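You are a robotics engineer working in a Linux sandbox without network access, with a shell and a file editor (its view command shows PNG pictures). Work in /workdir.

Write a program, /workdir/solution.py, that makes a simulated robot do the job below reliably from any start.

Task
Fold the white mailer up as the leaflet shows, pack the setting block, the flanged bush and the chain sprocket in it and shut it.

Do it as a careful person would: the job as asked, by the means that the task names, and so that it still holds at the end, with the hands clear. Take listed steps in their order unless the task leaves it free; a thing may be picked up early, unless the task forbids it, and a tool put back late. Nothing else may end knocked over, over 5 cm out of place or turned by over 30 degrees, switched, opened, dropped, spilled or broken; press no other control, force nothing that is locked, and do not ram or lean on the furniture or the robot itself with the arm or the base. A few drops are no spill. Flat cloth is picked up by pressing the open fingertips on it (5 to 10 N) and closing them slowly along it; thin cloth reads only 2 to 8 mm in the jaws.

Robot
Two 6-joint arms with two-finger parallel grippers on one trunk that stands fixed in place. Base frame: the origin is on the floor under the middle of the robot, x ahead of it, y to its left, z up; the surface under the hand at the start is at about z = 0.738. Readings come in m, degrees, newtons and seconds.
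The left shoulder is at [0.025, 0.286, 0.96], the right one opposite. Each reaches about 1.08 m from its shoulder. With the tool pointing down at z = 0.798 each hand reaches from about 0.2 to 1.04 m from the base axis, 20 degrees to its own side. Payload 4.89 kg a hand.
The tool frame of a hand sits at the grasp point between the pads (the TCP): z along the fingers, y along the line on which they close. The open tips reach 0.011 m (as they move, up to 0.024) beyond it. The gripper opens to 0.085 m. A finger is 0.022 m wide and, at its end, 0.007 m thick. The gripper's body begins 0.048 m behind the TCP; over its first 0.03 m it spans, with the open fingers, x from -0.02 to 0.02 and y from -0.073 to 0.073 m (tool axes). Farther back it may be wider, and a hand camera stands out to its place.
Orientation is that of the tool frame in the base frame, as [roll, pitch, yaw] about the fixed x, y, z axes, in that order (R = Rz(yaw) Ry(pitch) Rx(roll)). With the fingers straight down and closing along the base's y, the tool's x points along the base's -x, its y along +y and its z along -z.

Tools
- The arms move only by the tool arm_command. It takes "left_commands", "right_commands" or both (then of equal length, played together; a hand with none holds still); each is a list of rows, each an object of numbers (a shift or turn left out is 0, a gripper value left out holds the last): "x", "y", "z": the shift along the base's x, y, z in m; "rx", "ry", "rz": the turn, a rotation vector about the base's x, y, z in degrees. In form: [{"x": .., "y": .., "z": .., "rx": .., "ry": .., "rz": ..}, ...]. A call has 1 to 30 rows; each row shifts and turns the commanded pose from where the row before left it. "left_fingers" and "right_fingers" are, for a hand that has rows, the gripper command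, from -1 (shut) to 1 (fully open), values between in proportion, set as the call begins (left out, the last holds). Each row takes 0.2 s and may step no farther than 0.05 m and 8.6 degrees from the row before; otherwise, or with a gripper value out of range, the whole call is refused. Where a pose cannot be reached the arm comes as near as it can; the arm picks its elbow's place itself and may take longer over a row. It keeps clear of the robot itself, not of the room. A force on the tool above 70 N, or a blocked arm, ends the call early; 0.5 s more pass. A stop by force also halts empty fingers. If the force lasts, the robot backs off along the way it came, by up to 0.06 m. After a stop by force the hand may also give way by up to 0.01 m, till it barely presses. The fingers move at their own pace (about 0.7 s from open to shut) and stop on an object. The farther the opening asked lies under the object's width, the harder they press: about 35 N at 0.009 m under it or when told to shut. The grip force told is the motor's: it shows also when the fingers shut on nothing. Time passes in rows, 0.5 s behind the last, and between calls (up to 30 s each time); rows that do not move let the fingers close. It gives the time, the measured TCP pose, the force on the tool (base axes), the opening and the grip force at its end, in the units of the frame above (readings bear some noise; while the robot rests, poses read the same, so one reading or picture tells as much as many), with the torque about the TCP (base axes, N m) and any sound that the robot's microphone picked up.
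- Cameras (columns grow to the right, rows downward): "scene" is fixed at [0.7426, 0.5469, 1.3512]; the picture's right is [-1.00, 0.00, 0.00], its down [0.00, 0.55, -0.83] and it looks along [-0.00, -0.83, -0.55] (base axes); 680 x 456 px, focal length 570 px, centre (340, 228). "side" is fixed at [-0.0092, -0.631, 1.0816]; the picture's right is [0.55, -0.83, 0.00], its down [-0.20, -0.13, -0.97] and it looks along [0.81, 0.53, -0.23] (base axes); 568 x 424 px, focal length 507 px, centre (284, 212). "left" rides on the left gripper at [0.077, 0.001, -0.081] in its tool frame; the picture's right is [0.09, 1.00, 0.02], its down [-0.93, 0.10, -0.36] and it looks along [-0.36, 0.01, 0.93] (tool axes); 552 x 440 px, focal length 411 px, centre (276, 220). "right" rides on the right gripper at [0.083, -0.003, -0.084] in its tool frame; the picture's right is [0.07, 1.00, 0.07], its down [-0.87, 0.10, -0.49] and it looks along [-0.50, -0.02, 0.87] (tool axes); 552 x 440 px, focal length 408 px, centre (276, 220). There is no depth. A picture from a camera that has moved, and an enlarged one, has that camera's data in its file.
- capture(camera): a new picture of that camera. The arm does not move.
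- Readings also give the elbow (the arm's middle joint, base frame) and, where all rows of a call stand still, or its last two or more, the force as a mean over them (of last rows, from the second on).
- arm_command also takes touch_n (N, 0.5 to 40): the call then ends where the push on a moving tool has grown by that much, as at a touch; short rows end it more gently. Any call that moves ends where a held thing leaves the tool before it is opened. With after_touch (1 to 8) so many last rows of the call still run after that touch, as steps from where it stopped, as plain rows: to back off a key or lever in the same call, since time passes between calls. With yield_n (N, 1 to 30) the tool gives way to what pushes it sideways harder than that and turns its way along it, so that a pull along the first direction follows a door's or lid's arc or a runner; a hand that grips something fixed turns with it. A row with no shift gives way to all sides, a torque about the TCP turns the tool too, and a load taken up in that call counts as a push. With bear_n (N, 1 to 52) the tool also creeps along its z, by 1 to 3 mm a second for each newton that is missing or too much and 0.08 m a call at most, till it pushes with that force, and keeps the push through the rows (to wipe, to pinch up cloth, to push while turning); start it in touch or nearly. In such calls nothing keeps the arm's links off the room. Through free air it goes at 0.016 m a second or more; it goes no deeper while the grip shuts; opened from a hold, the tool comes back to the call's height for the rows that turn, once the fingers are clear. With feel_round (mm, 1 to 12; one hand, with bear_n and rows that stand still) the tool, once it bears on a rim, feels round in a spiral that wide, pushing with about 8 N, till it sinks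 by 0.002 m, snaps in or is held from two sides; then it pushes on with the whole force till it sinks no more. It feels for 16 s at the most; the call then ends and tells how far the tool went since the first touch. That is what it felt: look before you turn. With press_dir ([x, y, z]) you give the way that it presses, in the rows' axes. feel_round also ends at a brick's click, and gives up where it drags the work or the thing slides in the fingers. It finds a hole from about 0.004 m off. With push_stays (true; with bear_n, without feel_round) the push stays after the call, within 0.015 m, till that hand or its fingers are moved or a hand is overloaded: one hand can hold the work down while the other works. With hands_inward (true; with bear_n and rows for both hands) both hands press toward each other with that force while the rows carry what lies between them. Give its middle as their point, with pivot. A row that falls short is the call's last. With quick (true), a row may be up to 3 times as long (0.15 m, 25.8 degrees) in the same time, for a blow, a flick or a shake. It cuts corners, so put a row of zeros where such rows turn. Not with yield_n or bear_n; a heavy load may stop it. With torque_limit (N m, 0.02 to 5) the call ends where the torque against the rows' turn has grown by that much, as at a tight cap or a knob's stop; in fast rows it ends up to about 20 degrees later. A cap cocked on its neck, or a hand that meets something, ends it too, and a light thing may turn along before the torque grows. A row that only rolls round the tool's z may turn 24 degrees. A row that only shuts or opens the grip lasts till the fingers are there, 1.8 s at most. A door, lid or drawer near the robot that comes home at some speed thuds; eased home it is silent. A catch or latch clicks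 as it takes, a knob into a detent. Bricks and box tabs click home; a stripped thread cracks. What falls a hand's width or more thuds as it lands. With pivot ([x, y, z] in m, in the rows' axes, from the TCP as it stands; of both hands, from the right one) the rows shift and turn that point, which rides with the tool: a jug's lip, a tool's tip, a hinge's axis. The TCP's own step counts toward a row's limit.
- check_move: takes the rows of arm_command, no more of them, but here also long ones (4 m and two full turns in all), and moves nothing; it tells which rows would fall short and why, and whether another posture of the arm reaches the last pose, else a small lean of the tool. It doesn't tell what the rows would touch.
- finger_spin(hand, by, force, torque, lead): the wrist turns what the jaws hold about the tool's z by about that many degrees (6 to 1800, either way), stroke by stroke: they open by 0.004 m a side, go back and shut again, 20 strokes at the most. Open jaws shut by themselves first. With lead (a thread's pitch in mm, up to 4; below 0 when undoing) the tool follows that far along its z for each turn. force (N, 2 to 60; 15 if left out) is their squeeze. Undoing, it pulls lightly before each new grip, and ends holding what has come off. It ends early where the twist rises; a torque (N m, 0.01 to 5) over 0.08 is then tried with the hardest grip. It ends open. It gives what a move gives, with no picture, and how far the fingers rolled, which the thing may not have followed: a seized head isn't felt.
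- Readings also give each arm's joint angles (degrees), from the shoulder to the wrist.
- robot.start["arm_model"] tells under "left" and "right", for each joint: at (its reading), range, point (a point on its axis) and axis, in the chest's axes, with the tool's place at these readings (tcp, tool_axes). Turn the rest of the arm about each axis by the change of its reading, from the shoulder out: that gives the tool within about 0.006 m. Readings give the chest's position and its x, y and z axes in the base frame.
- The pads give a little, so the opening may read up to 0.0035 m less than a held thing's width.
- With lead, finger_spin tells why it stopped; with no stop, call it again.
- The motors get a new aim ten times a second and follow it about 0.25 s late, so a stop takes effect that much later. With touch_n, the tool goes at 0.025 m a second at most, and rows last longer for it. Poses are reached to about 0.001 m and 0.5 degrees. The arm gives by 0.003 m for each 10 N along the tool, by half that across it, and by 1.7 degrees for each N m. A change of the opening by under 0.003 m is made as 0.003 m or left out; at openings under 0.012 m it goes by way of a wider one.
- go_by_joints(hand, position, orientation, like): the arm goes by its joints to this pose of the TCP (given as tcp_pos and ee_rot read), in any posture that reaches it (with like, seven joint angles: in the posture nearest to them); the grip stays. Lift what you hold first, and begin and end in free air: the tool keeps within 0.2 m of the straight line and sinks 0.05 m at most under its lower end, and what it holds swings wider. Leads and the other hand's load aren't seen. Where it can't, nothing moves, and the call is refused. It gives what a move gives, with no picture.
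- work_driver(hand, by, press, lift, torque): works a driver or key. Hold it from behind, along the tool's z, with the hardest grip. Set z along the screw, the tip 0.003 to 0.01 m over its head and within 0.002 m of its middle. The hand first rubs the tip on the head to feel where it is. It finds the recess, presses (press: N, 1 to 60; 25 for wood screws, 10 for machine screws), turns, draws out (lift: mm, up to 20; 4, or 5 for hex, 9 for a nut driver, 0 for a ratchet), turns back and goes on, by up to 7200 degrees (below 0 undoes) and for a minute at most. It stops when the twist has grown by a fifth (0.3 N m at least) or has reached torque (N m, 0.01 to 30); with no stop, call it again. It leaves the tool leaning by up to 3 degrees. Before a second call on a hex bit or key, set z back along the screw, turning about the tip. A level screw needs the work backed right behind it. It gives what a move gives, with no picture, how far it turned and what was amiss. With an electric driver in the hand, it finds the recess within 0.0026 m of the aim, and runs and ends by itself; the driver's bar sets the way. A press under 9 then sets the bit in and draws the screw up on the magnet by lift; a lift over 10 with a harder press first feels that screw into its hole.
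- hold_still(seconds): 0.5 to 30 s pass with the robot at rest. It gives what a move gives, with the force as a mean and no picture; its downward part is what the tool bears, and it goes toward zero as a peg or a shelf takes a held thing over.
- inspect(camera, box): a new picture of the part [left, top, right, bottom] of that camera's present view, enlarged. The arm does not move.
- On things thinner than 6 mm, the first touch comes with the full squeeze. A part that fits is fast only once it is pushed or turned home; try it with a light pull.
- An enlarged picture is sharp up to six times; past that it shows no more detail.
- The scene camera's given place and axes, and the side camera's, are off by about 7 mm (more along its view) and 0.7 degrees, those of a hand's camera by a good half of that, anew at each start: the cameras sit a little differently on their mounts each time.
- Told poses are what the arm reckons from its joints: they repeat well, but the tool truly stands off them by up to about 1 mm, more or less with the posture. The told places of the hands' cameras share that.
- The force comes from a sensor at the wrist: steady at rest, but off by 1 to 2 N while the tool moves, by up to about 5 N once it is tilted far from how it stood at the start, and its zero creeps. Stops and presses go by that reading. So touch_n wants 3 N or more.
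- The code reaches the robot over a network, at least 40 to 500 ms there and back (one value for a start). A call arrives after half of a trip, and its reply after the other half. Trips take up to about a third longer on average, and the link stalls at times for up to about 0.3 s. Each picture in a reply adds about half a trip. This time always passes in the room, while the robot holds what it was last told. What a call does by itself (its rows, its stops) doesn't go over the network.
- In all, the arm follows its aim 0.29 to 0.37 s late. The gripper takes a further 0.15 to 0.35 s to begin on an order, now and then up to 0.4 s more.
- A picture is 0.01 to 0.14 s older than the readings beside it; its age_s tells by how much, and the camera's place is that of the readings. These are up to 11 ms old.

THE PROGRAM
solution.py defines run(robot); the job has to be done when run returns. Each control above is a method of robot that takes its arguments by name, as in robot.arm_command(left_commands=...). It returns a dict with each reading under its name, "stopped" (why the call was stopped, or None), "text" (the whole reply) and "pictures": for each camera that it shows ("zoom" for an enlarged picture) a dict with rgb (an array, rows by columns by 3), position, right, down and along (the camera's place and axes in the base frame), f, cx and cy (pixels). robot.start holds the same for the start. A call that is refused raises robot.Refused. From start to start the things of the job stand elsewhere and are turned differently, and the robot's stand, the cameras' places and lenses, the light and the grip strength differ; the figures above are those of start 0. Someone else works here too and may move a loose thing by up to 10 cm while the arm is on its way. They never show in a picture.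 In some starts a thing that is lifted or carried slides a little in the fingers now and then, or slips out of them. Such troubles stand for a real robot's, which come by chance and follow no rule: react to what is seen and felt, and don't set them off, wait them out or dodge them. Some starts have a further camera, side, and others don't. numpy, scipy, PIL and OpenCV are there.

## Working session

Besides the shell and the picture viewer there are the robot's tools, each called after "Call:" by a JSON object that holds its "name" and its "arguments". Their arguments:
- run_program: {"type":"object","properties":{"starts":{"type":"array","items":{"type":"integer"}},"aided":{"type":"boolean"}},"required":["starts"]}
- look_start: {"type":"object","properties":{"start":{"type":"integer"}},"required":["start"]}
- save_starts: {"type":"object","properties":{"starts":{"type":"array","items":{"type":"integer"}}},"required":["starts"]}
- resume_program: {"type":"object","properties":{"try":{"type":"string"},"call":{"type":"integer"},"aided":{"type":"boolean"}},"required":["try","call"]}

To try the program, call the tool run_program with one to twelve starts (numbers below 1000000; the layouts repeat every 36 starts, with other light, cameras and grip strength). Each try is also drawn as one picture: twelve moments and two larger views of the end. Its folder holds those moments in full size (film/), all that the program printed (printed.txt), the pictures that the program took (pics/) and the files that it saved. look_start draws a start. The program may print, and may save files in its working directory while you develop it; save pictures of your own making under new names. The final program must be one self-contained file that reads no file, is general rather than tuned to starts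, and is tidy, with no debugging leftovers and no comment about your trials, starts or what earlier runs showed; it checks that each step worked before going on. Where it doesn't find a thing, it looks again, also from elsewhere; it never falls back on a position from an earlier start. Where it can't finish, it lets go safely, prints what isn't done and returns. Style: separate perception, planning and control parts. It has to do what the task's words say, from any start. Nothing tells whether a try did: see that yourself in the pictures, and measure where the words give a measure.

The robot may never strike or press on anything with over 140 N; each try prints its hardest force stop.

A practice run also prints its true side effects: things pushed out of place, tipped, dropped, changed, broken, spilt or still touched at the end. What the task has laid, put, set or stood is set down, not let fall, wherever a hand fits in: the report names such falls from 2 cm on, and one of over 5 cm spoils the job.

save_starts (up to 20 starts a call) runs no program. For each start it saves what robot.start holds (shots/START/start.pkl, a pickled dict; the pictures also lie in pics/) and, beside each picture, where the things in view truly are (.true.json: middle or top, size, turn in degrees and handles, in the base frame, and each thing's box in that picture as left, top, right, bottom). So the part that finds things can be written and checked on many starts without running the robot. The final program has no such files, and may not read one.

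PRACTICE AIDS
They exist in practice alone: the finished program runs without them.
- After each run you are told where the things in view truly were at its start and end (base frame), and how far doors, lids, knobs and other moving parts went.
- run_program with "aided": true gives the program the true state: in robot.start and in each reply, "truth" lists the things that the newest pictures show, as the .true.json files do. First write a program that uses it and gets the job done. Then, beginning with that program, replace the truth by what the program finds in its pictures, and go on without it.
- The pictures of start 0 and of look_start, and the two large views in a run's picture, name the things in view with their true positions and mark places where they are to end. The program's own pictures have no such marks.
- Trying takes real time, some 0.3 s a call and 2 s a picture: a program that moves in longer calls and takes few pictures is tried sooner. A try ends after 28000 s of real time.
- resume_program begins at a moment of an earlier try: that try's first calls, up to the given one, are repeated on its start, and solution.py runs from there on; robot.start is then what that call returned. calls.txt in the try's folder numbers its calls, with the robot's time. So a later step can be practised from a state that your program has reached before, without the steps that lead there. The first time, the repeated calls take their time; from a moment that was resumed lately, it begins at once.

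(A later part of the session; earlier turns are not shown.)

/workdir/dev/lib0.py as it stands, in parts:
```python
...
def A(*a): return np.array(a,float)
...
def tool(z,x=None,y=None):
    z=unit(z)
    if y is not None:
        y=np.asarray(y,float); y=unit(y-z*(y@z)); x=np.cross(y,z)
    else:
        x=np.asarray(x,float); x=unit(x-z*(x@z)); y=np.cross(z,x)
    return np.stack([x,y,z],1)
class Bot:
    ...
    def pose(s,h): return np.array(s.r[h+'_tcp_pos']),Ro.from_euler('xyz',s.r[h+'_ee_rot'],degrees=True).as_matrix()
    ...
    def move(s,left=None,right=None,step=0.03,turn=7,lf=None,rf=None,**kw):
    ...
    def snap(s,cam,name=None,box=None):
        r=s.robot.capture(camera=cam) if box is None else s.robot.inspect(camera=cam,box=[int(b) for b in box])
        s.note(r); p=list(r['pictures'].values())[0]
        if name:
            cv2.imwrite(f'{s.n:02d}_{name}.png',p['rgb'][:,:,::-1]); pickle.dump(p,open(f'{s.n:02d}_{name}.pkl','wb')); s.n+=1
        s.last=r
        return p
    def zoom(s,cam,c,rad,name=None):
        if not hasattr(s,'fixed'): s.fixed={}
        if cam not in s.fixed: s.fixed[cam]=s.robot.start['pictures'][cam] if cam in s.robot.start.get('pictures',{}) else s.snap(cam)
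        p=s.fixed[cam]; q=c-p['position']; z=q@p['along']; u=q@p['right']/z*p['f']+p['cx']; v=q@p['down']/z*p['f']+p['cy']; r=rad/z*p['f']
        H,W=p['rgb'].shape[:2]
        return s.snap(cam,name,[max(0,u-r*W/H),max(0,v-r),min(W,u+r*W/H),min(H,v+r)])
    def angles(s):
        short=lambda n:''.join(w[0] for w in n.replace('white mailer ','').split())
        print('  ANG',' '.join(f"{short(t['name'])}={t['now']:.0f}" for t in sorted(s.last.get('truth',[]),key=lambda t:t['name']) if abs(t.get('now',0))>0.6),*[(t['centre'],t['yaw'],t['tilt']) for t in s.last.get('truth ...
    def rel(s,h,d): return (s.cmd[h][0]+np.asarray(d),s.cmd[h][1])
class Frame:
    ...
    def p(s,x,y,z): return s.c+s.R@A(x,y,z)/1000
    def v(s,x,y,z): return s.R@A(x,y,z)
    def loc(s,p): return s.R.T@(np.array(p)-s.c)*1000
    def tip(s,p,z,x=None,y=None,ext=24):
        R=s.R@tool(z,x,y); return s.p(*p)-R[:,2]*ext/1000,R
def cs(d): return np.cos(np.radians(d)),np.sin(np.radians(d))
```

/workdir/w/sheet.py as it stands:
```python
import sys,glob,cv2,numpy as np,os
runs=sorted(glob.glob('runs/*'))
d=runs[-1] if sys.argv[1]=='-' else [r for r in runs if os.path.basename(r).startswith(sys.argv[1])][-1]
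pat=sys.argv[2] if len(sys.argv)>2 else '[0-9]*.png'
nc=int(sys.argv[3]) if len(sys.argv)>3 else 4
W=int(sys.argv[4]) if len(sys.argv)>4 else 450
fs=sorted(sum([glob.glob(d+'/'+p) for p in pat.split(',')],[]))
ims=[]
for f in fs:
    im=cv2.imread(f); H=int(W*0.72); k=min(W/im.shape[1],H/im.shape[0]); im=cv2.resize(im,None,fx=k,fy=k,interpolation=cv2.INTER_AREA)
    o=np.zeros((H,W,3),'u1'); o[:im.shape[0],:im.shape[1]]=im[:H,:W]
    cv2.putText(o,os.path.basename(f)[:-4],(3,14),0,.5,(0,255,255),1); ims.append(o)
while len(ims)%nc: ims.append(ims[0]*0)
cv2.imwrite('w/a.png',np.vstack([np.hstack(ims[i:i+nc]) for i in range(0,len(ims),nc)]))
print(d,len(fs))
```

```bash
cd /workdir; python3 w/sheet.py - '[0-9]*.png' 5 300; cut -c1-330 $(ls -d runs/* | tail -1)/printed.txt | grep -v '^\(left\|right\|chest\)' | head -16
```

```text
runs/008_start28 13
t 3.5  | l: e [ 1.  -0.2 -0.7] F [-0.6 -1.7 -0.4] | r: e [ 0.3  0.8 -0.3] F [-0.2  0.  -0.4]
t 4.7  | l: e [ 0.6  0.2 -0.8] F [-0.9 -2.7 -0.7] | r: e [ 0.9  0.8 -0.5] F [-0.  -0.5  0.2]
t 7.0  | l: e [ 0.5  0.4 -5.5] F [-1.  -5.7 14.9] | r: e [ 0.9  0.3 -0.2] F [ 0.1 -0.4 -0.1]
time_s: 7.0
t 9.8 stopped in row 11 (right hand): the force on the tool changed by as mu | l: e [ 0.5  0.4 -5.5] F [-1.3 -5.4 14.9] | r: e [0. 0. 0.] F [-0.2  0.5 -0.1]
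table 1.1999999999999922
t 10.6  | l: e [ 0.5  0.4 -5.5] F [-0.8 -5.9 14.5] | r: e [ 0.5 -0.2 -0.5] F [-0.3  0.  -0.4]
  ANG  ([0.739, -0.076, 0.746], -87.0, 0)
t 12.2  | l: e [ 0.5  0.4 -5.5] F [-1.  -5.5 14.8] | r: e [ 0.5 -0.3 -0.4] F [-0.  -0.2 -0.1]
t 13.7  | l: e [ 0.5  0.4 -5.5] F [-1.4 -5.3 14.4] | r: e [ 0.4  0.4 -0.4] F [ 0.1 -0.3  0. ]
t 15.1  | l: e [ 0.5  0.5 -5.5] F [-0.8 -5.4 14.7] | r: e [ 0.1 -0.1 -0.5] F [ 0.5 -2.7  0.6]
t 16.6  | l: e [ 0.2  1.  -5.4] F [-1.  -3.7 14.7] | r: e [ 0.1 -0.6 -0.6] F [ 0.6 -3.6 -0.1]
  ANG  ([0.74, -0.076, 0.746], -87.0, 0)
t 17.9  | l: e [ 0.2  1.  -5.4] F [-1.5 -3.6 14.6] | r: e [-0.  -0.4 -1.2] F [-0.4 -3.2 -0.1]
  ANG fw=2 ([0.74, -0.076, 0.746], -87.0, 0)
t 19.3  | l: e [ 0.2  1.  -5.5] F [-1.4 -3.6 14.2] | r: e [-0.2 -0.  -0.8] F [-0.7 -0.4  0. ]
```

View /workdir/w/a.png

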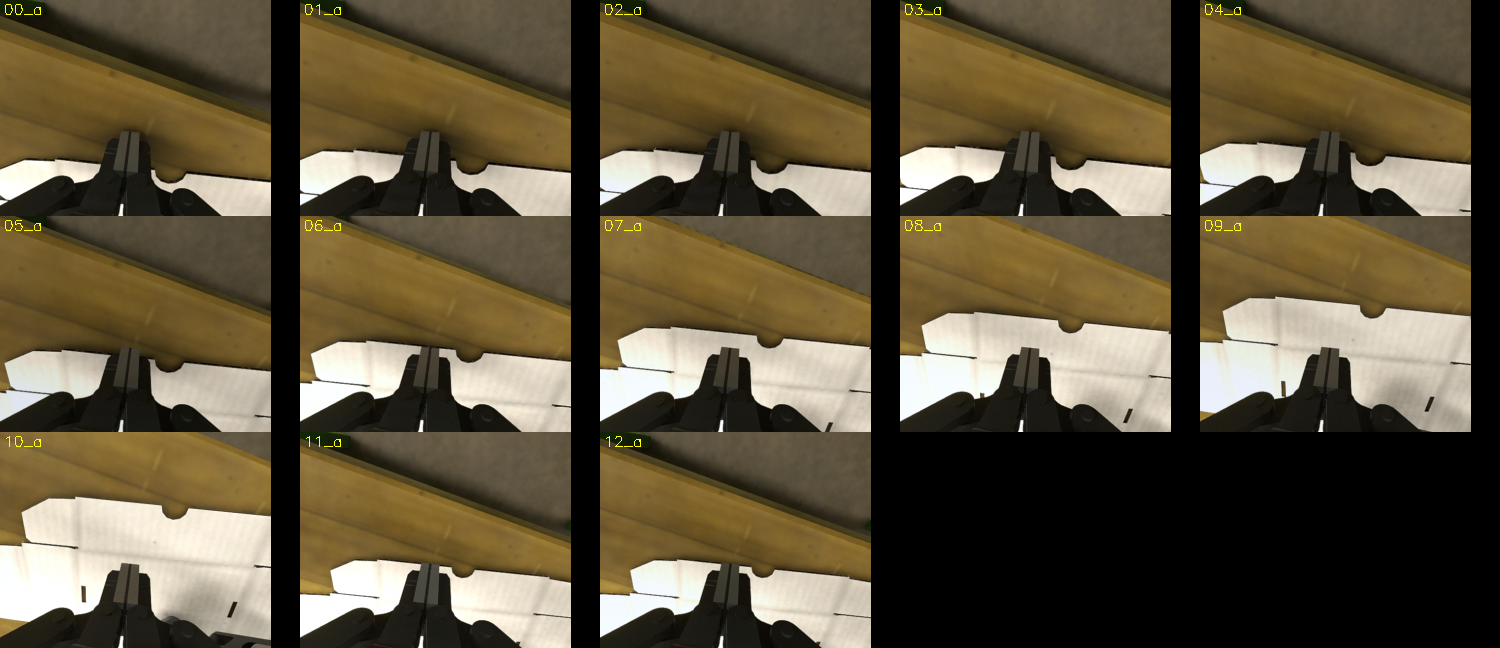

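```bash
cd /workdir; cat > dev/e1.py <<'E'
def run(robot):
    b=Bot(robot)
    F=b.F=Frame([0.739,-0.076,0.7445],-87)
    c,s=cs(35)
    hold=lambda z:F.tip((-20,25,z),(s,0,-c),x=(-1,0,0))
    ft=lambda y,z:F.tip((25,y+-11,z),(0,0,-1),x=(0,-1,0))
    b.move(left=[hold(100)],right=[ft(-108,100)],lf=-1,rf=-1)
    b.move(left=[hold(14)],right=[ft(-108,5)])
    b.move(left=[b.cmd['left']]*8,bear_n=25,press_dir=[0,0,-1],push_stays=True)
    b.move(right=[b.cmd['right']]*6,bear_n=3); z=F.loc(b.pose('right')[0])[2]-24; print('table',z)
    b.cmd['right']=b.pose('right')
    b.move(right=[ft(-103,z+0.8)]); print(F.loc(b.pose('right')[0])-A(0,-11,24))
    b.move(right=[b.cmd['right']]*6,bear_n=4,press_dir=list(F.v(0,1,0)))
    b.cmd['right']=b.pose('right'); _,y,z=F.loc(b.pose('right')[0])-A(0,-11,24); print(y,z)
    L=48.7
    arc=lambda a:ft(y+L-(L*cs(a)[0]+1.5*cs(a)[1]),z+L*cs(a)[1]+1.5*(1-cs(a)[0]))
    b.move(right=[arc(a) for a in [0,0,0,0]+list(range(1,10))+list(range(10,31,2))],bear_n=4,press_dir=list(F.v(0,1,0)))
    b.snap('right','a'); b.angles()
    for a in (45,60,75,90):
        b.move(right=[arc(a)]*3)
        b.snap('right','a'); b.angles()
    b.move(right=[ft(-110,z+50)])
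    b.snap('right','a'); b.angles()
    robot.hold_still(seconds=10)
    b.snap('right','a'); b.angles()
E
cat dev/lib0.py dev/e1.py > solution.py
```

```text
(no output)
```

Call:
{"name": "run_program", "arguments": {"starts": [28], "aided": true}}

```text
start 28: the program ran to its end; ended at 36 s after 20 calls; force stops 0; side effects: spares box is still touched; picture: runs/009_start28/film.png
truly, at the start (base frame, m): white mailer middle [0.739, -0.076, 0.746], turned -87.0 degrees; setting block middle [0.897, 0.148, 0.754], turned -17.0 degrees; white mailer inside top [0.743, -0.076, 0.747], turned -87.0 degrees; flanged bush middle [0.927, -0.371, 0.754], turned -156.0 degrees; chain sprocket middle [0.758, 0.278, 0.755], turned 176.0 degrees; white mailer right inner wall middle [0.747, -0.238, 0.746], turned to 0.0 degrees (shut 90.0, open 0.0); white mailer right front ear middle [0.67, -0.182, 0.746], turned to -0.0 degrees (shut 90.0, open 0.0); white mailer right wall top middle [0.746, -0.211, 0.746], turned to -0.0 degrees (shut 90.0, open 0.0); white mailer right outer wall middle [0.744, -0.184, 0.746], turned to -0.0 degrees (shut 90.0, open 0.0); white mailer left front ear middle [0.659, 0.022, 0.746], turned to -0.0 degrees (shut 90.0, open 0.0); white mailer left inner wall middle [0.73, 0.087, 0.746], turned to 0.0 degrees (shut 90.0, open 0.0); white mailer left wall top middle [0.731, 0.06, 0.746], turned to -0.0 degrees (shut 90.0, open 0.0); white mailer right back ear middle [0.819, -0.174, 0.746], turned to 0.0 degrees (shut 90.0, open 0.0); white mailer left outer wall middle [0.733, 0.032, 0.746], turned to -0.0 degrees (shut 90.0, open 0.0); white mailer front wall middle [0.663, -0.08, 0.746], turned to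 0.0 degrees (shut 90.0, open 0.0); white mailer left back ear middle [0.808, 0.03, 0.746], turned to 0.0 degrees (shut 90.0, open 0.0)
truly, at the end (base frame, m): white mailer middle [0.74, -0.076, 0.746], turned -87.0 degrees; setting block middle [0.897, 0.148, 0.754], turned -17.0 degrees; white mailer inside top [0.744, -0.076, 0.747], turned -87.0 degrees; flanged bush middle [0.927, -0.371, 0.754], turned -156.0 degrees; chain sprocket middle [0.758, 0.278, 0.755], turned 176.0 degrees; white mailer back wall middle [0.816, -0.072, 0.746], turned to 0.0 degrees (shut 90.0, open 0.0); white mailer front wall middle [0.664, -0.08, 0.747], turned to 1.2 degrees (shut 90.0, open 0.0); white mailer left outer wall middle [0.734, 0.032, 0.746], turned to 0.0 degrees (shut 90.0, open 0.0); white mailer left back ear middle [0.808, 0.03, 0.746], turned to 0.0 degrees (shut 90.0, open 0.0); white mailer left wall top middle [0.732, 0.06, 0.746], turned to -0.0 degrees (shut 90.0, open 0.0); white mailer right front ear middle [0.671, -0.182, 0.747], turned to 0.0 degrees (shut 90.0, open 0.0); white mailer left front ear middle [0.659, 0.022, 0.747], turned to -0.0 degrees (shut 90.0, open 0.0); white mailer lid middle [0.89, -0.068, 0.746], turned to -0.0 degrees (shut 90.0, open 0.0); white mailer left inner wall middle [0.731, 0.087, 0.746], turned to -0.0 degrees (shut 90.0, open 0.0); white mailer left lid wing middle [0.886, 0.022, 0.746], turned to 0.0 degrees (shut 90.0, open 0.0); white mailer right outer wall middle [0.746, -0.184, 0.746], turned to 0.0 degrees (shut 90.0, open 0.0)
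truly, parts that move: white mailer right inner wall turns from 90 (shut) to 0 (open) degrees: 0 at the start, 0 to 0 on the way, 0 at the end; white mailer right front ear turns from 90 (shut) to 0 (open) degrees: -0 at the start, -0 to -0 on the way, 0 at the end; white mailer right wall top turns from 90 (shut) to 0 (open) degrees: -0 at the start, -0 to -0 on the way, -0 at the end; white mailer right outer wall turns from 90 (shut) to 0 (open) degrees: -0 at the start, -0 to -0 on the way, 0 at the end; white mailer left front ear turns from 90 (shut) to 0 (open) degrees: -0 at the start, -0 to -0 on the way, -0 at the end; white mailer left inner wall turns from 90 (shut) to 0 (open) degrees: 0 at the start, 0 to 0 on the way, -0 at the end; white mailer left wall top turns from 90 (shut) to 0 (open) degrees: -0 at the start, -0 to -0 on the way, -0 at the end; white mailer right back ear turns from 90 (shut) to 0 (open) degrees: 0 at the start, 0 to 0 on the way, 0 at the end
t 3.5  | l: e [ 1.3 -1.  -1.3] F [-0.7 -1.7 -0.4] | r: e [ 0.1 -0.6 -0.3] F [-0.3 -0.1 -0.3]
t 4.9  | l: e [ 0.9 -0.  -1. ] F [-1.1 -2.2 -0.6] | r: e [-0.  -0.5 -0.7] F [ 0.1 -0.3  0.3]
t 7.2  | l: e [ 0.9 -0.  -5.6] F [-2.6 -9.5 25.1] | r: e [-0.1 -1.1 -0.1] F [-0.4  0.1  0. ]
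t 9.1  | l: e [ 0.9  0.1 -5.6] F [-2.4 -8.9 24.7] | r: e [-0.6 -0.9 -4.5] F [0.  0.9 3.4]
table 0.4999999999999609
t 9.9  | l: e [ 0.9  0.1 -5.6] F [-2.4 -8.8 24.8] | r: e [-0.1 -0.9 -0.9] F [ 0.1 -0.7  1.9]
[  24.9228 -103.8618    0.4   ]
t 11.8  | l: e [ 0.9  0.1 -5.6] F [-2.4 -8.6 24.4] | r: e [ 0.2  2.8 -0.7] F [ 0.3 -2.7  1.5]
-100.17207460610803 0.5999999999999481
t 17.2  | l: e [ 0.9  0.5 -5.6] F [-1.2 -5.7 24.9] | r: e [ 0.5 13.1 -0.7] F [-0.2 -0.2 -0.3]
  ANG fw=1 ([0.739, -0.076, 0.746], -87.0, 0)
t 18.6  | l: e [ 0.9  0.5 -5.6] F [-1.3 -6.1 25.2] | r: e [ 0.9 12.8 -0.8] F [-0.4 -0.1 -0.5]
  ANG fw=1 ([0.739, -0.076, 0.746], -87.0, 0)
t 20.1  | l: e [ 0.9  0.5 -5.6] F [-1.1 -5.9 24.6] | r: e [ 1.  12.5 -1.6] F [ 0.3 -0.3 -0.1]
  ANG fw=1 ([0.739, -0.076, 0.746], -87.0, 0)
t 21.5  | l: e [ 0.9  0.5 -5.6] F [-1.  -5.6 24.8] | r: e [ 0.5 12.8 -1.2] F [-0.4 -0.3 -0.8]
  ANG fw=1 ([0.739, -0.076, 0.746], -87.0, 0)
t 22.8  | l: e [ 0.8  0.8 -5.5] F [-1.5 -5.7 24.9] | r: e [ 0.7 12.5 -1.5] F [-0.  -0.3 -0.2]
  ANG fw=1 ([0.739, -0.076, 0.746], -87.0, 0)
t 24.8  | l: e [ 0.8  0.8 -5.5] F [-0.9 -5.9 24.8] | r: e [ 0.5 13.3 -1.4] F [-0.6 -0.4  0.2]
  ANG fw=1 ([0.739, -0.076, 0.746], -87.0, 0)
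  ANG fw=1 ([0.74, -0.076, 0.746], -87.0, 0)
```

```bash
cd /workdir; cat > w/util.py <<'E'
import pickle,numpy as np,cv2,json
def start(i): return pickle.load(open(f'/workdir/shots/{i}/start.pkl','rb'))
def truth(i):
    th={}
    for c in ['scene','left','right','side']:
        for t in json.load(open(f'/workdir/shots/{i}/pics/000_{c}.true.json'))['things']: th[t['name']]=t
    return th
def topview(p,z,x0=0.45,x1=1.35,y0=-0.7,y1=0.7,S=500):
    xs=np.arange(x1,x0,-1/S); ys=np.arange(y1,y0,-1/S)
    Y,X=np.meshgrid(ys,xs); P=np.stack([X,Y,0*X+z],-1)
    q=P-p['position']; d=q@p['along']
    u=(q@p['right'])/d*p['f']+p['cx']-.5; v=(q@p['down'])/d*p['f']+p['cy']-.5
    u[d<=0]=-10
    im=cv2.remap(np.ascontiguousarray(p['rgb'][:,:,::-1]),u.astype('f4'),v.astype('f4'),cv2.INTER_LINEAR)
    for x in np.arange(np.ceil(x0*10),x1*10)/10:
        cv2.putText(im,f'{x:.1f}',(0,int((x1-x)*S)+4),0,.4,(0,255,255))
        for y in np.arange(np.ceil(y0*10),y1*10)/10: cv2.circle(im,(int((y1-y)*S),int((x1-x)*S)),1,(0,0,255),-1)
    for y in np.arange(np.ceil(y0*10),y1*10)/10: cv2.putText(im,f'{y:.1f}',(int((y1-y)*S)-12,im.shape[0]-3),0,.4,(0,255,255))
    return im
E
cat > w/tv.py <<'E'
import sys; sys.path.insert(0,'w')
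from util import *
ims=[]
for i in map(int,sys.argv[1:]):
    im=topview(start(i)['pictures']['scene'],truth(i)['white mailer']['foot_top_z'][0],S=350); cv2.putText(im,str(i),(30,20),0,.7,(0,255,0),2); ims.append(im)
cv2.imwrite('w/a.png',np.vstack([np.hstack(ims[i:i+4]) for i in range(0,len(ims),4)]))
E
python3 w/tv.py 28 0 1 2 3 4 5 8 9 10 12 14 20 22 30 34
```

```text
(no output)
```

View /workdir/w/a.png

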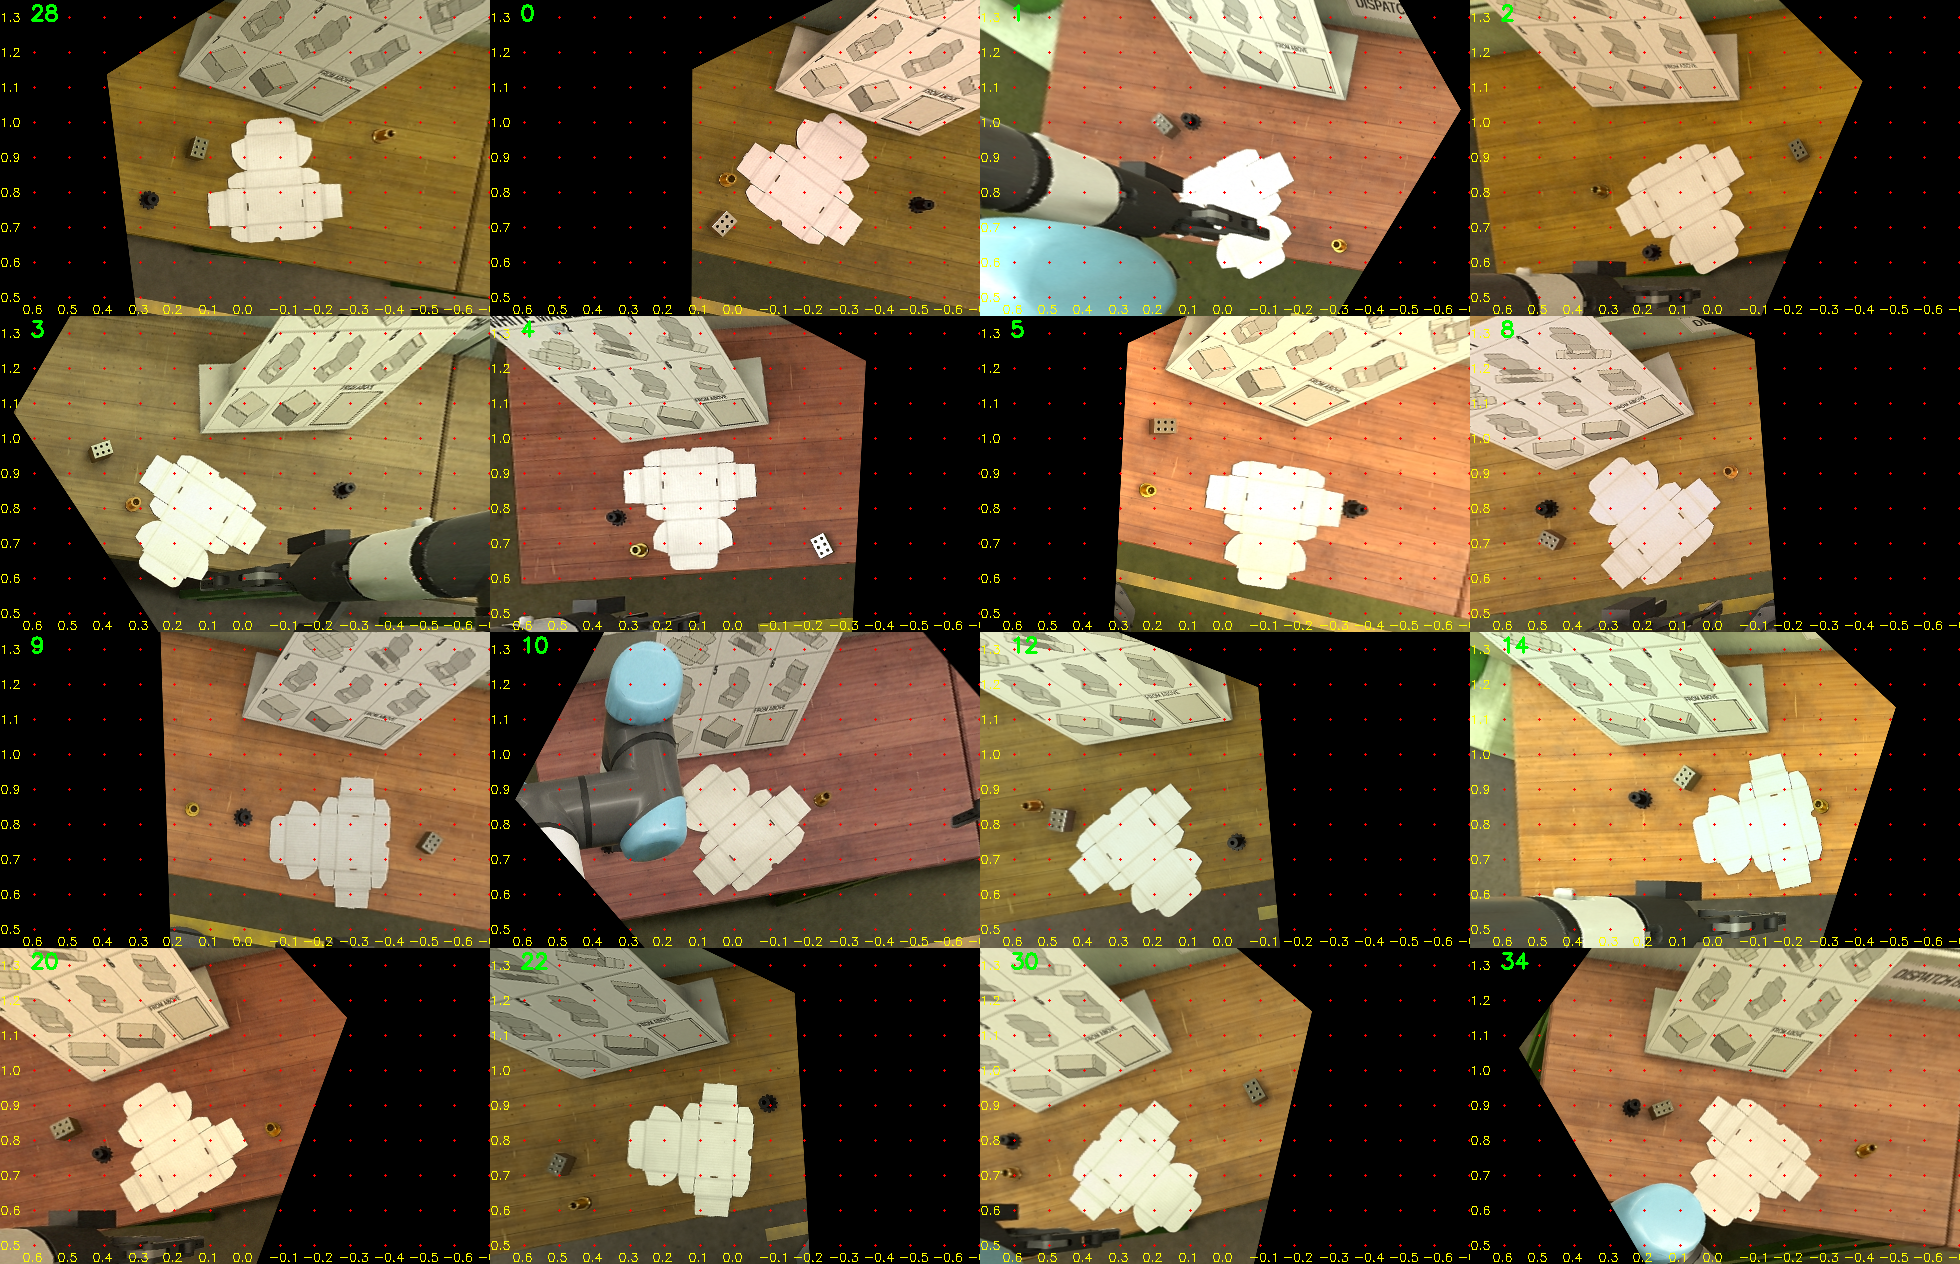

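```bash
cd /workdir; cat >> dev/lib0.py <<'E'
def mailer_frame(b,z):
    T=b.T; m=T['white mailer']; return Frame([m['centre'][0],m['centre'][1],z],m['yaw'])
E
cat > dev/e1.py <<'E'
def run(robot):
    b=Bot(robot)
    F=b.F=Frame([0.739,-0.076,0.7445],-87)
    G=Frame([0.657,-0.06,0.7445],-100)
    dr=lambda F,z:F.tip((0,20,z),(0,0,-1),x=(0,-1,0),ext=11)
    b.move(left=[dr(F,100),dr(F,8)])
    b.move(left=[b.cmd['left']]*6,bear_n=5)
    b.cmd['left']=b.pose('left'); z=F.loc(b.pose('left')[0])[2]-11; print(z)
    b.move(left=[dr(G,z)],bear_n=5,step=0.006,turn=2)
    b.cmd['left']=b.pose('left')
    b.move(left=[dr(G,150)],lf=1); b.snap('left','a'); b.angles()
    F=b.F=mailer_frame(b,0.7445)
    c,s=cs(35)
    hold=lambda z:F.tip((-20,25,z),(s,0,-c),x=(-1,0,0))
    ft=lambda y,z:F.tip((25,y,z),(0,1,-0.5),x=(0,0,1))
    ft=lambda y,z:F.tip((25,y,z),(0,1,-0.5),x=(0,0,-1))
    b.move(left=[hold(100)],right=[F.tip((25,-150,100),(0,0,-1),x=(0,-1,0)),ft(-120,-30)],lf=-1,rf=-1)
    b.move(left=[hold(14)],right=[ft(-85,-30)])
    b.move(left=[b.cmd['left']]*8,bear_n=15,press_dir=[0,0,-1],push_stays=True)
    b.zoom('side',F.p(0,-50,20),0.1,'a'); b.angles()
    for z in (-22,-18,-14,-10,-5,0,10,20):
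        b.move(right=[ft(-85,z)]*8)
        b.zoom('side',F.p(0,-50,20),0.1,'a'); b.angles()
    b.move(right=[ft(-110,10)]*8)
    b.zoom('side',F.p(0,-50,20),0.1,'a'); b.angles()
    for y in (-75,-62,-50,-40):
        b.move(right=[ft(y,25),ft(y,28)]+[ft(y,28)]*8,step=0.01)
        b.zoom('side',F.p(0,-50,20),0.1,'a'); b.angles()
        b.move(right=[ft(-110,25)]*8)
        b.zoom('side',F.p(0,-50,20),0.1); b.angles()
    robot.hold_still(seconds=20)
    b.zoom('side',F.p(0,-50,20),0.1,'a'); b.angles()
E
cat dev/lib0.py dev/e1.py > solution.py
```

```text
(no output)
```

Call:
{"name": "run_program", "arguments": {"starts": [28], "aided": true}}

```text
start 28: the program ran to its end; ended at 87 s after 45 calls; force stops 0; side effects: spares box is still touched; picture: runs/010_start28/film.png
truly, at the start (base frame, m): white mailer middle [0.739, -0.076, 0.746], turned -87.0 degrees; setting block middle [0.897, 0.148, 0.754], turned -17.0 degrees; white mailer inside top [0.743, -0.076, 0.747], turned -87.0 degrees; flanged bush middle [0.927, -0.371, 0.754], turned -156.0 degrees; chain sprocket middle [0.758, 0.278, 0.755], turned 176.0 degrees; white mailer right inner wall middle [0.747, -0.238, 0.746], turned to 0.0 degrees (shut 90.0, open 0.0); white mailer right front ear middle [0.67, -0.182, 0.746], turned to -0.0 degrees (shut 90.0, open 0.0); white mailer right wall top middle [0.746, -0.211, 0.746], turned to -0.0 degrees (shut 90.0, open 0.0); white mailer right outer wall middle [0.744, -0.184, 0.746], turned to -0.0 degrees (shut 90.0, open 0.0); white mailer left front ear middle [0.659, 0.022, 0.746], turned to -0.0 degrees (shut 90.0, open 0.0); white mailer left inner wall middle [0.73, 0.087, 0.746], turned to 0.0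 degrees (shut 90.0, open 0.0); white mailer left wall top middle [0.731, 0.06, 0.746], turned to -0.0 degrees (shut 90.0, open 0.0); white mailer right back ear middle [0.819, -0.174, 0.746], turned to 0.0 degrees (shut 90.0, open 0.0); white mailer left outer wall middle [0.733, 0.032, 0.746], turned to -0.0 degrees (shut 90.0, open 0.0); white mailer front wall middle [0.663, -0.08, 0.746], turned to 0.0 degrees (shut 90.0, open 0.0); white mailer left back ear middle [0.808, 0.03, 0.746], turned to 0.0 degrees (shut 90.0, open 0.0)
truly, at the end (base frame, m): white mailer middle [0.677, -0.066, 0.746], turned -92.0 degrees; setting block middle [0.897, 0.148, 0.754], turned -17.0 degrees; white mailer inside top [0.681, -0.066, 0.747], turned -92.0 degrees; flanged bush middle [0.927, -0.371, 0.754], turned -156.0 degrees; chain sprocket middle [0.758, 0.278, 0.755], turned 176.0 degrees; white mailer back wall middle [0.754, -0.068, 0.746], turned to 0.0 degrees (shut 90.0, open 0.0); white mailer front wall middle [0.602, -0.063, 0.748], turned to 4.9 degrees (shut 90.0, open 0.0); white mailer left outer wall middle [0.681, 0.042, 0.746], turned to 0.8 degrees (shut 90.0, open 0.0); white mailer left back ear middle [0.755, 0.034, 0.746], turned to 0.1 degrees (shut 90.0, open 0.0); white mailer right front ear middle [0.6, -0.165, 0.748], turned to -0.0 degrees (shut 90.0, open 0.0); white mailer left wall top middle [0.682, 0.07, 0.747], turned to -0.0 degrees (shut 90.0, open 0.0); white mailer left front ear middle [0.606, 0.039, 0.748], turned to -0.0 degrees (shut 90.0, open 0.0); white mailer left inner wall middle [0.682, 0.097, 0.747], turned to -0.0 degrees (shut 90.0, open 0.0); white mailer lid middle [0.828, -0.07, 0.746], turned to 0.1 degrees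 (shut 90.0, open 0.0); white mailer left lid wing middle [0.832, 0.019, 0.746], turned to 0.0 degrees (shut 90.0, open 0.0); white mailer right outer wall middle [0.674, -0.174, 0.746], turned to 0.8 degrees (shut 90.0, open 0.0)
truly, parts that move: white mailer right inner wall turns from 90 (shut) to 0 (open) degrees: 0 at the start, 0 to 0 on the way, 0 at the end; white mailer right front ear turns from 90 (shut) to 0 (open) degrees: -0 at the start, -0 to -0 on the way, -0 at the end; white mailer right wall top turns from 90 (shut) to 0 (open) degrees: -0 at the start, -0 to -0 on the way, -0 at the end; white mailer right outer wall turns from 90 (shut) to 0 (open) degrees: -0 at the start, -0 to 1.1 on the way, 0.8 at the end; white mailer left front ear turns from 90 (shut) to 0 (open) degrees: -0 at the start, -0 to -0 on the way, -0 at the end; white mailer left inner wall turns from 90 (shut) to 0 (open) degrees: 0 at the start, 0 to 0 on the way, -0 at the end; white mailer left wall top turns from 90 (shut) to 0 (open) degrees: -0 at the start, -0 to -0 on the way, -0 at the end; white mailer right back ear turns from 90 (shut) to 0 (open) degrees: 0 at the start, 0 to 0 on the way, 0 at the end
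.6 -28.2 -17.3]
  ANG  ([0.675, -0.066, 0.746], -93.0, 0)
t 24.9  | l: e [ 0.5 -1.7 -5.5] F [-1.8 -4.7 14.3] | r: e [-1.3 -9.9 -6.6] F [ -4.  -27.2 -17.8]
  ANG  ([0.675, -0.066, 0.746], -93.0, 0)
t 27.2  | l: e [ 0.5 -1.6 -5.5] F [-1.8 -4.3 14.1] | r: e [-1.6 -9.7 -5.8] F [ -4.3 -25.1 -16.6]
  ANG  ([0.675, -0.066, 0.746], -93.0, 0)
t 29.6  | l: e [ 0.5 -1.6 -5.5] F [-2.  -4.7 14.5] | r: e [-1.8 -9.8 -5.9] F [ -4.7 -25.4 -17. ]
  ANG  ([0.675, -0.066, 0.746], -93.0, 0)
t 32.0  | l: e [ 0.5 -1.6 -5.5] F [-2.  -4.7 14.1] | r: e [-1.9 -9.8 -6.8] F [ -4.4 -25.1 -11.9]
  ANG fw=2 ([0.675, -0.066, 0.746], -93.0, 0)
t 34.3  | l: e [ 0.4 -1.1 -4.9] F [ 1.5 -2.1 14. ] | r: e [-0.9 -5.9 -0.9] F [ -1.  -14.9  -4.2]
  ANG bw=1 fw=12 ([0.677, -0.066, 0.747], -92.0, 1)
t 36.7  | l: e [ 0.7  0.1 -3.6] F [ 1.2 -2.2 15.5] | r: e [-0.2 -0.8 -0.4] F [ 0.8 -1.6 -2.8]
  ANG bw=4 fw=18 low=1 ([0.678, -0.066, 0.749], -92.0, 4)
t 39.0  | l: e [ 0.4  0.4 -1.7] F [ 1.  -0.2 13.8] | r: e [-0.2  0.9  0.1] F [-1.   4.  -4.1]
  ANG bw=8 fw=19 low=2 row=1 ([0.678, -0.066, 0.753], -92.0, 8)
t 41.4  | l: e [-0.3 -0.6 -5.4] F [-1.6 -3.9 15.7] | r: e [-0.2  0.8  0.7] F [-1.   4.4  0.5]
  ANG fw=5 low=1 row=1 ([0.677, -0.066, 0.746], -92.0, 0)
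t 44.8  | l: e [-0.3 -0.6 -5.4] F [-1.8 -4.3 15.6] | r: e [-0.3  0.2  0.7] F [-1.3  3.4  0.5]
  ANG fw=5 low=1 row=1 ([0.677, -0.066, 0.746], -92.0, 0)
t 47.3  | l: e [-0.3 -0.6 -5.4] F [-1.7 -3.8 15.3] | r: e [0.  0.2 1.3] F [-1.6  3.4  0.3]
  ANG fw=5 low=1 row=1 ([0.677, -0.066, 0.746], -92.0, 0)
t 50.9  | l: e [-0.3 -0.6 -5.4] F [-1.5 -3.7 15.3] | r: e [-0.1  0.3  1.2] F [-0.8  3.7  0.8]
  ANG fw=5 low=1 row=1 ([0.677, -0.066, 0.746], -92.0, 0)
t 53.4  | l: e [-0.2 -0.5 -5.4] F [-1.5 -3.5 15.7] | r: e [-0.2  0.4  1.3] F [-1.   3.8  0.5]
  ANG fw=5 low=1 row=1 ([0.677, -0.066, 0.746], -92.0, 0)
t 57.2  | l: e [-0.2 -0.5 -5.4] F [-1.6 -3.9 15.2] | r: e [-0.9  0.1  0.8] F [-1.4  3.7 -0.1]
  ANG fw=5 low=1 row=1 ([0.677, -0.066, 0.746], -92.0, 0)
t 59.9  | l: e [-0.2 -0.5 -5.4] F [-1.7 -3.4 15.4] | r: e [-0.4  0.5  1.1] F [-1.   3.8  0.6]
  ANG fw=5 low=1 row=1 ([0.677, -0.066, 0.746], -92.0, 0)
t 63.9  | l: e [-0.2 -0.5 -5.4] F [-1.8 -3.9 15.6] | r: e [-0.8  0.6  1.1] F [-1.3  3.3  0.3]
  ANG fw=5 low=1 row=1 ([0.677, -0.066, 0.746], -92.0, 0)
t 66.7  | l: e [-0.2 -0.5 -5.4] F [-1.5 -3.8 15.7] | r: e [-0.5  0.4  1.3] F [-0.7  4.1  0.4]
  ANG fw=5 low=1 row=1 ([0.677, -0.066, 0.746], -92.0, 0)
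  ANG fw=5 low=1 row=1 ([0.677, -0.066, 0.746], -92.0, 0)
```

```bash
cd /workdir; python3 w/sheet.py - '[0-9]*.png' 5 360; cut -c1-330 $(ls -d runs/* | tail -1)/printed.txt | head -20
```

```text
runs/010_start28 16
t 4.3  | l: e [ 0.5  0.6 -0.5] F [-0.7  0.4 -0.6] | r: e [ 0.3 -0.1  0. ] F [ 0.2  0.1 -0.3]
t 6.1  | l: e [ 0.5  0.8 -5.5] F [-0.7 -1.2  4.3] | r: e [ 0.3 -0.2  0. ] F [-0.4 -0.5 -0.3]
2.499999999999954
t 9.6  | l: e [-0.8  1.  -0.1] F [-0.3  1.7  3.9] | r: e [ 0.3 -0.1  0. ] F [-0.2  0.  -0.5]
t 11.2  | l: e [-0.2 -1.  -2.2] F [-1.7  0.6  0. ] | r: e [ 0.3 -0.  -0.1] F [ 0.1 -0.1 -0.8]
  ANG  ([0.675, -0.065, 0.746], -93.0, 0)
t 16.6  | l: e [ 0.6 -1.6 -2.2] F [-0.1 -1.4 -0.4] | r: e [-0.4  0.6  0.9] F [-1.1  4.2  0.6]
t 17.9  | l: e [ 0.5 -1.8 -3.1] F [-1.  -2.  -0.8] | r: e [-0.8 -9.7  0.6] F [  1.6 -27.6  -0.2]
t 20.2  | l: e [ 0.5 -1.7 -5.5] F [-2.1 -7.2 16.3] | r: e [-0.8 -9.7  0.6] F [  1.5 -26.2  -0.7]
  ANG  ([0.675, -0.066, 0.746], -93.0, 0)
t 22.5  | l: e [ 0.5 -1.7 -5.5] F [-2.5 -4.8 14.1] | r: e [ -1.1 -10.   -5.7] F [ -0.6 -28.2 -17.3]
  ANG  ([0.675, -0.066, 0.746], -93.0, 0)
t 24.9  | l: e [ 0.5 -1.7 -5.5] F [-1.8 -4.7 14.3] | r: e [-1.3 -9.9 -6.6] F [ -4.  -27.2 -17.8]
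  ANG  ([0.675, -0.066, 0.746], -93.0, 0)
t 27.2  | l: e [ 0.5 -1.6 -5.5] F [-1.8 -4.3 14.1] | r: e [-1.6 -9.7 -5.8] F [ -4.3 -25.1 -16.6]
  ANG  ([0.675, -0.066, 0.746], -93.0, 0)
t 29.6  | l: e [ 0.5 -1.6 -5.5] F [-2.  -4.7 14.5] | r: e [-1.8 -9.8 -5.9] F [ -4.7 -25.4 -17. ]
  ANG  ([0.675, -0.066, 0.746], -93.0, 0)
t 32.0  | l: e [ 0.5 -1.6 -5.5] F [-2.  -4.7 14.1] | r: e [-1.9 -9.8 -6.8] F [ -4.4 -25.1 -11.9]
  ANG fw=2 ([0.675, -0.066, 0.746], -93.0, 0)
```

View /workdir/w/a.png

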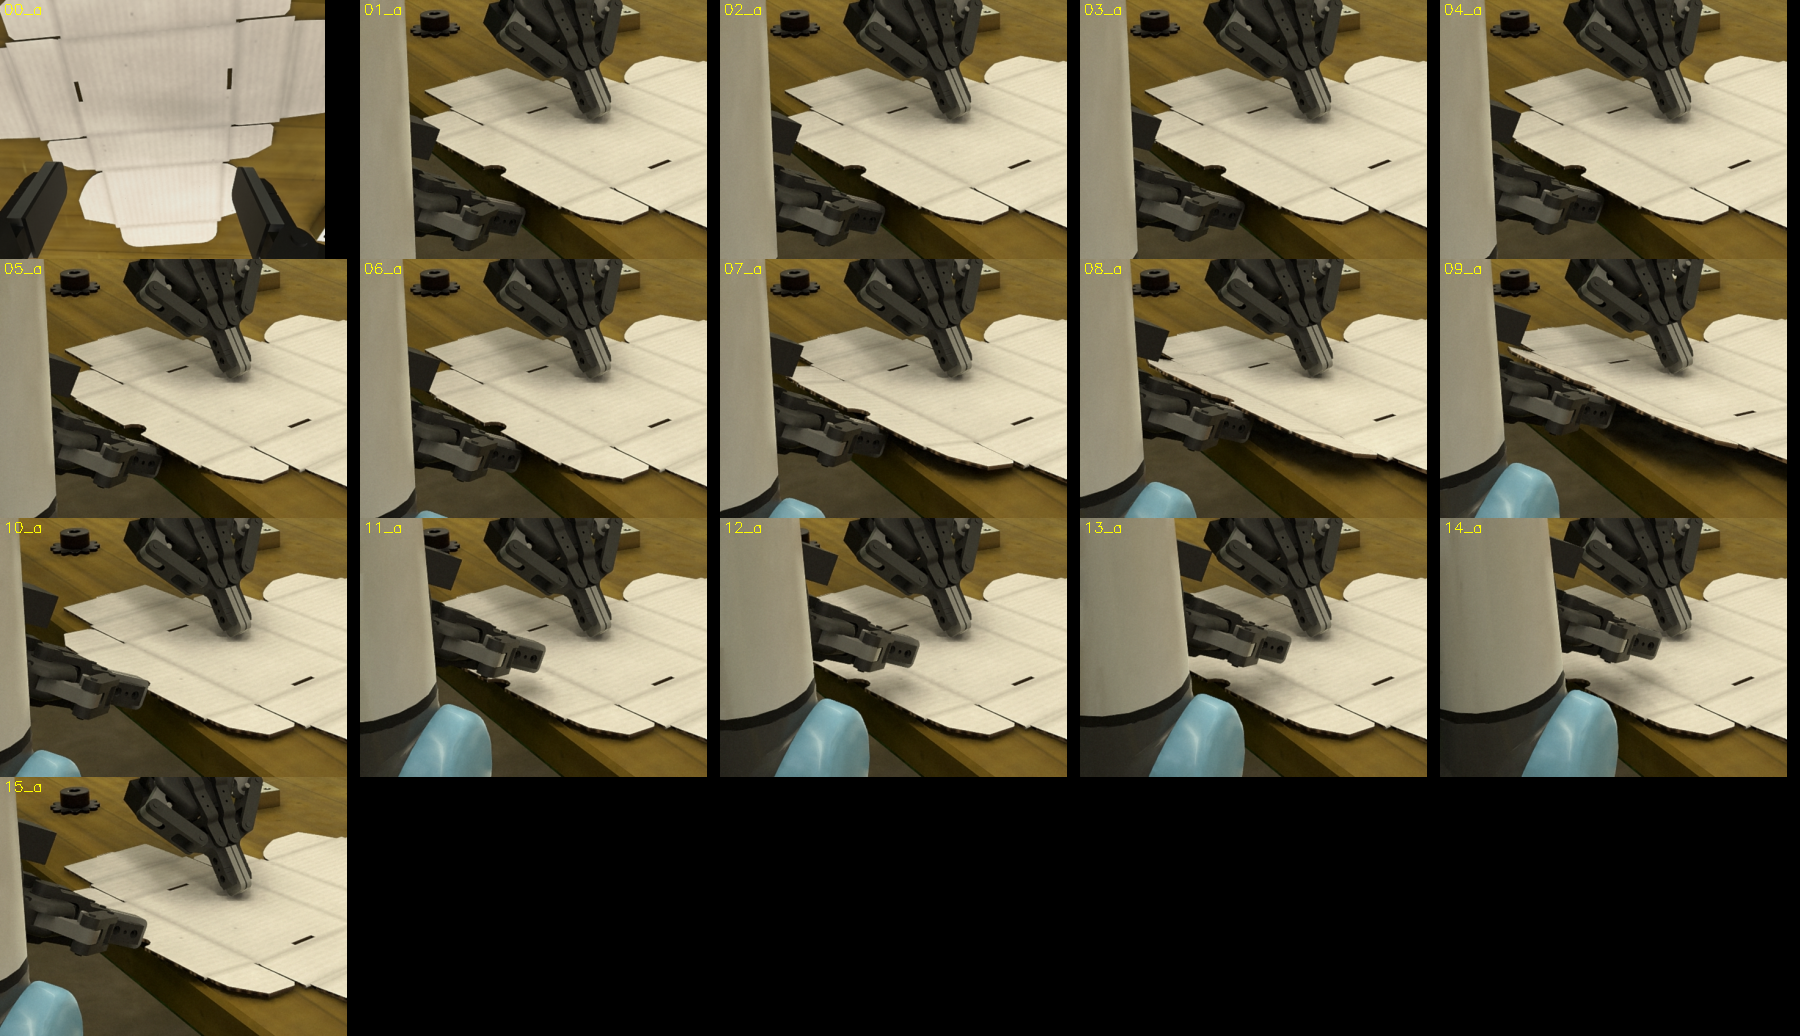

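```bash
cd /workdir; cat >> dev/lib0.py <<'E'
def sync(b,h): b.cmd[h]=b.pose(h)
E
cat > dev/e1.py <<'E'
def run(robot):
    b=Bot(robot)
    F=b.F=Frame([0.739,-0.076,0.7445],-87)
    c,s=cs(35)
    hold=lambda z:F.tip((-30,-25,z),(s,0,-c),x=(-1,0,0))
    v=lambda x,y,z:F.tip((x,y,z),(0,0,-1),x=(0,-1,0))
    b.move(left=[hold(100)],right=[v(200,120,100)],lf=-1,rf=-1)
    b.move(left=[hold(14)],right=[v(200,120,5)])
    b.move(left=[b.cmd['left']]*8,bear_n=40,press_dir=[0,0,-1],push_stays=True)
    print('pad on table')
    b.move(right=[b.cmd['right']]*6,bear_n=10); sync(b,'right')
    for d in (1,-1): b.move(right=[b.rel('right',F.v(0,0.015*d,0))],bear_n=10,step=0.003); sync(b,'right')
    print('pad on card')
    b.move(right=[v(200,120,20),v(60,0,20),v(60,0,7)])
    b.move(right=[b.cmd['right']]*6,bear_n=8); sync(b,'right')
    for d in (1,-1): b.move(right=[b.rel('right',F.v(0.012*d,0,0))],bear_n=8,step=0.003); sync(b,'right')
    b.snap('right'); b.angles()
    print('side panel, inner pad face')
    c,s=cs(5)
    def ft(x,y,z):
        R=F.R@tool((-s,0,-c),x=(0,-1,0)); sg=np.sign(R[:,1]@F.v(1,0,0))
        return F.p(x,y,z)-R@A(0,sg*0.0425,0.011),R
    b.move(right=[v(60,0,40),ft(195,25,40)],rf=1)
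    b.move(right=[ft(195,25,5)])
    b.move(right=[ft(195,25,-3)],touch_n=3,step=0.001); z=5-F.loc(ft(195,25,5)[0])[2]+F.loc(b.pose('right')[0])[2]; print('z',z)
    b.move(right=[ft(189,25,z+0.5)])
    L=103
    arc=lambda a:ft(83+L*cs(a)[0],25,z+0.5+L*cs(a)[1])
    b.move(right=[b.cmd['right']]*5,bear_n=5,press_dir=list(F.v(-1,0,0))); sync(b,'right')
    p0=b.cmd['right'][0]-arc(0)[0]; print(F.R.T@p0)
    b.move(right=[(arc(a)[0]+p0,arc(a)[1]) for a in [0,0,0]+list(np.arange(0.5,20,1.0))],bear_n=5,press_dir=list(F.v(-1,0,0))); sync(b,'right')
    b.zoom('side',F.p(100,0,20),0.1,'a'); b.angles()
    b.move(right=[b.rel('right',F.v(0.03,0,0.0))]); b.move(right=[b.rel('right',F.v(0.0,0,0.08))])
    b.zoom('side',F.p(100,0,20),0.1,'a'); b.angles()
    print('front wall')
    def ft(x,y,z):
        R=F.R@tool((0,s,-c),x=(1,0,0)); sg=np.sign(R[:,1]@F.v(0,-1,0))
        return F.p(x,y,z)-R@A(0,sg*0.0425,0.011),R
    b.move(right=[ft(45,-108,80),ft(45,-108,5)])
    b.move(right=[ft(45,-108,-3)],touch_n=3,step=0.001); z=5-F.loc(ft(45,-108,5)[0])[2]+F.loc(b.pose('right')[0])[2]; print('z',z)
    b.move(right=[ft(45,-103,z+0.5)])
    L=49
    arc=lambda a:ft(45,-51.5-L*cs(a)[0],z+0.5+L*cs(a)[1])
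    b.move(right=[b.cmd['right']]*5,bear_n=10,press_dir=list(F.v(0,1,0))); sync(b,'right')
    p0=b.cmd['right'][0]-arc(0)[0]; print(F.R.T@p0)
    b.move(right=[(arc(a)[0]+p0,arc(a)[1]) for a in [0,0,0]+list(np.arange(1,25,1.0))],bear_n=10,press_dir=list(F.v(0,1,0))); sync(b,'right')
    b.zoom('side',F.p(30,-50,20),0.1,'a'); b.angles()
E
cat dev/lib0.py dev/e1.py > solution.py
```

```text
(no output)
```

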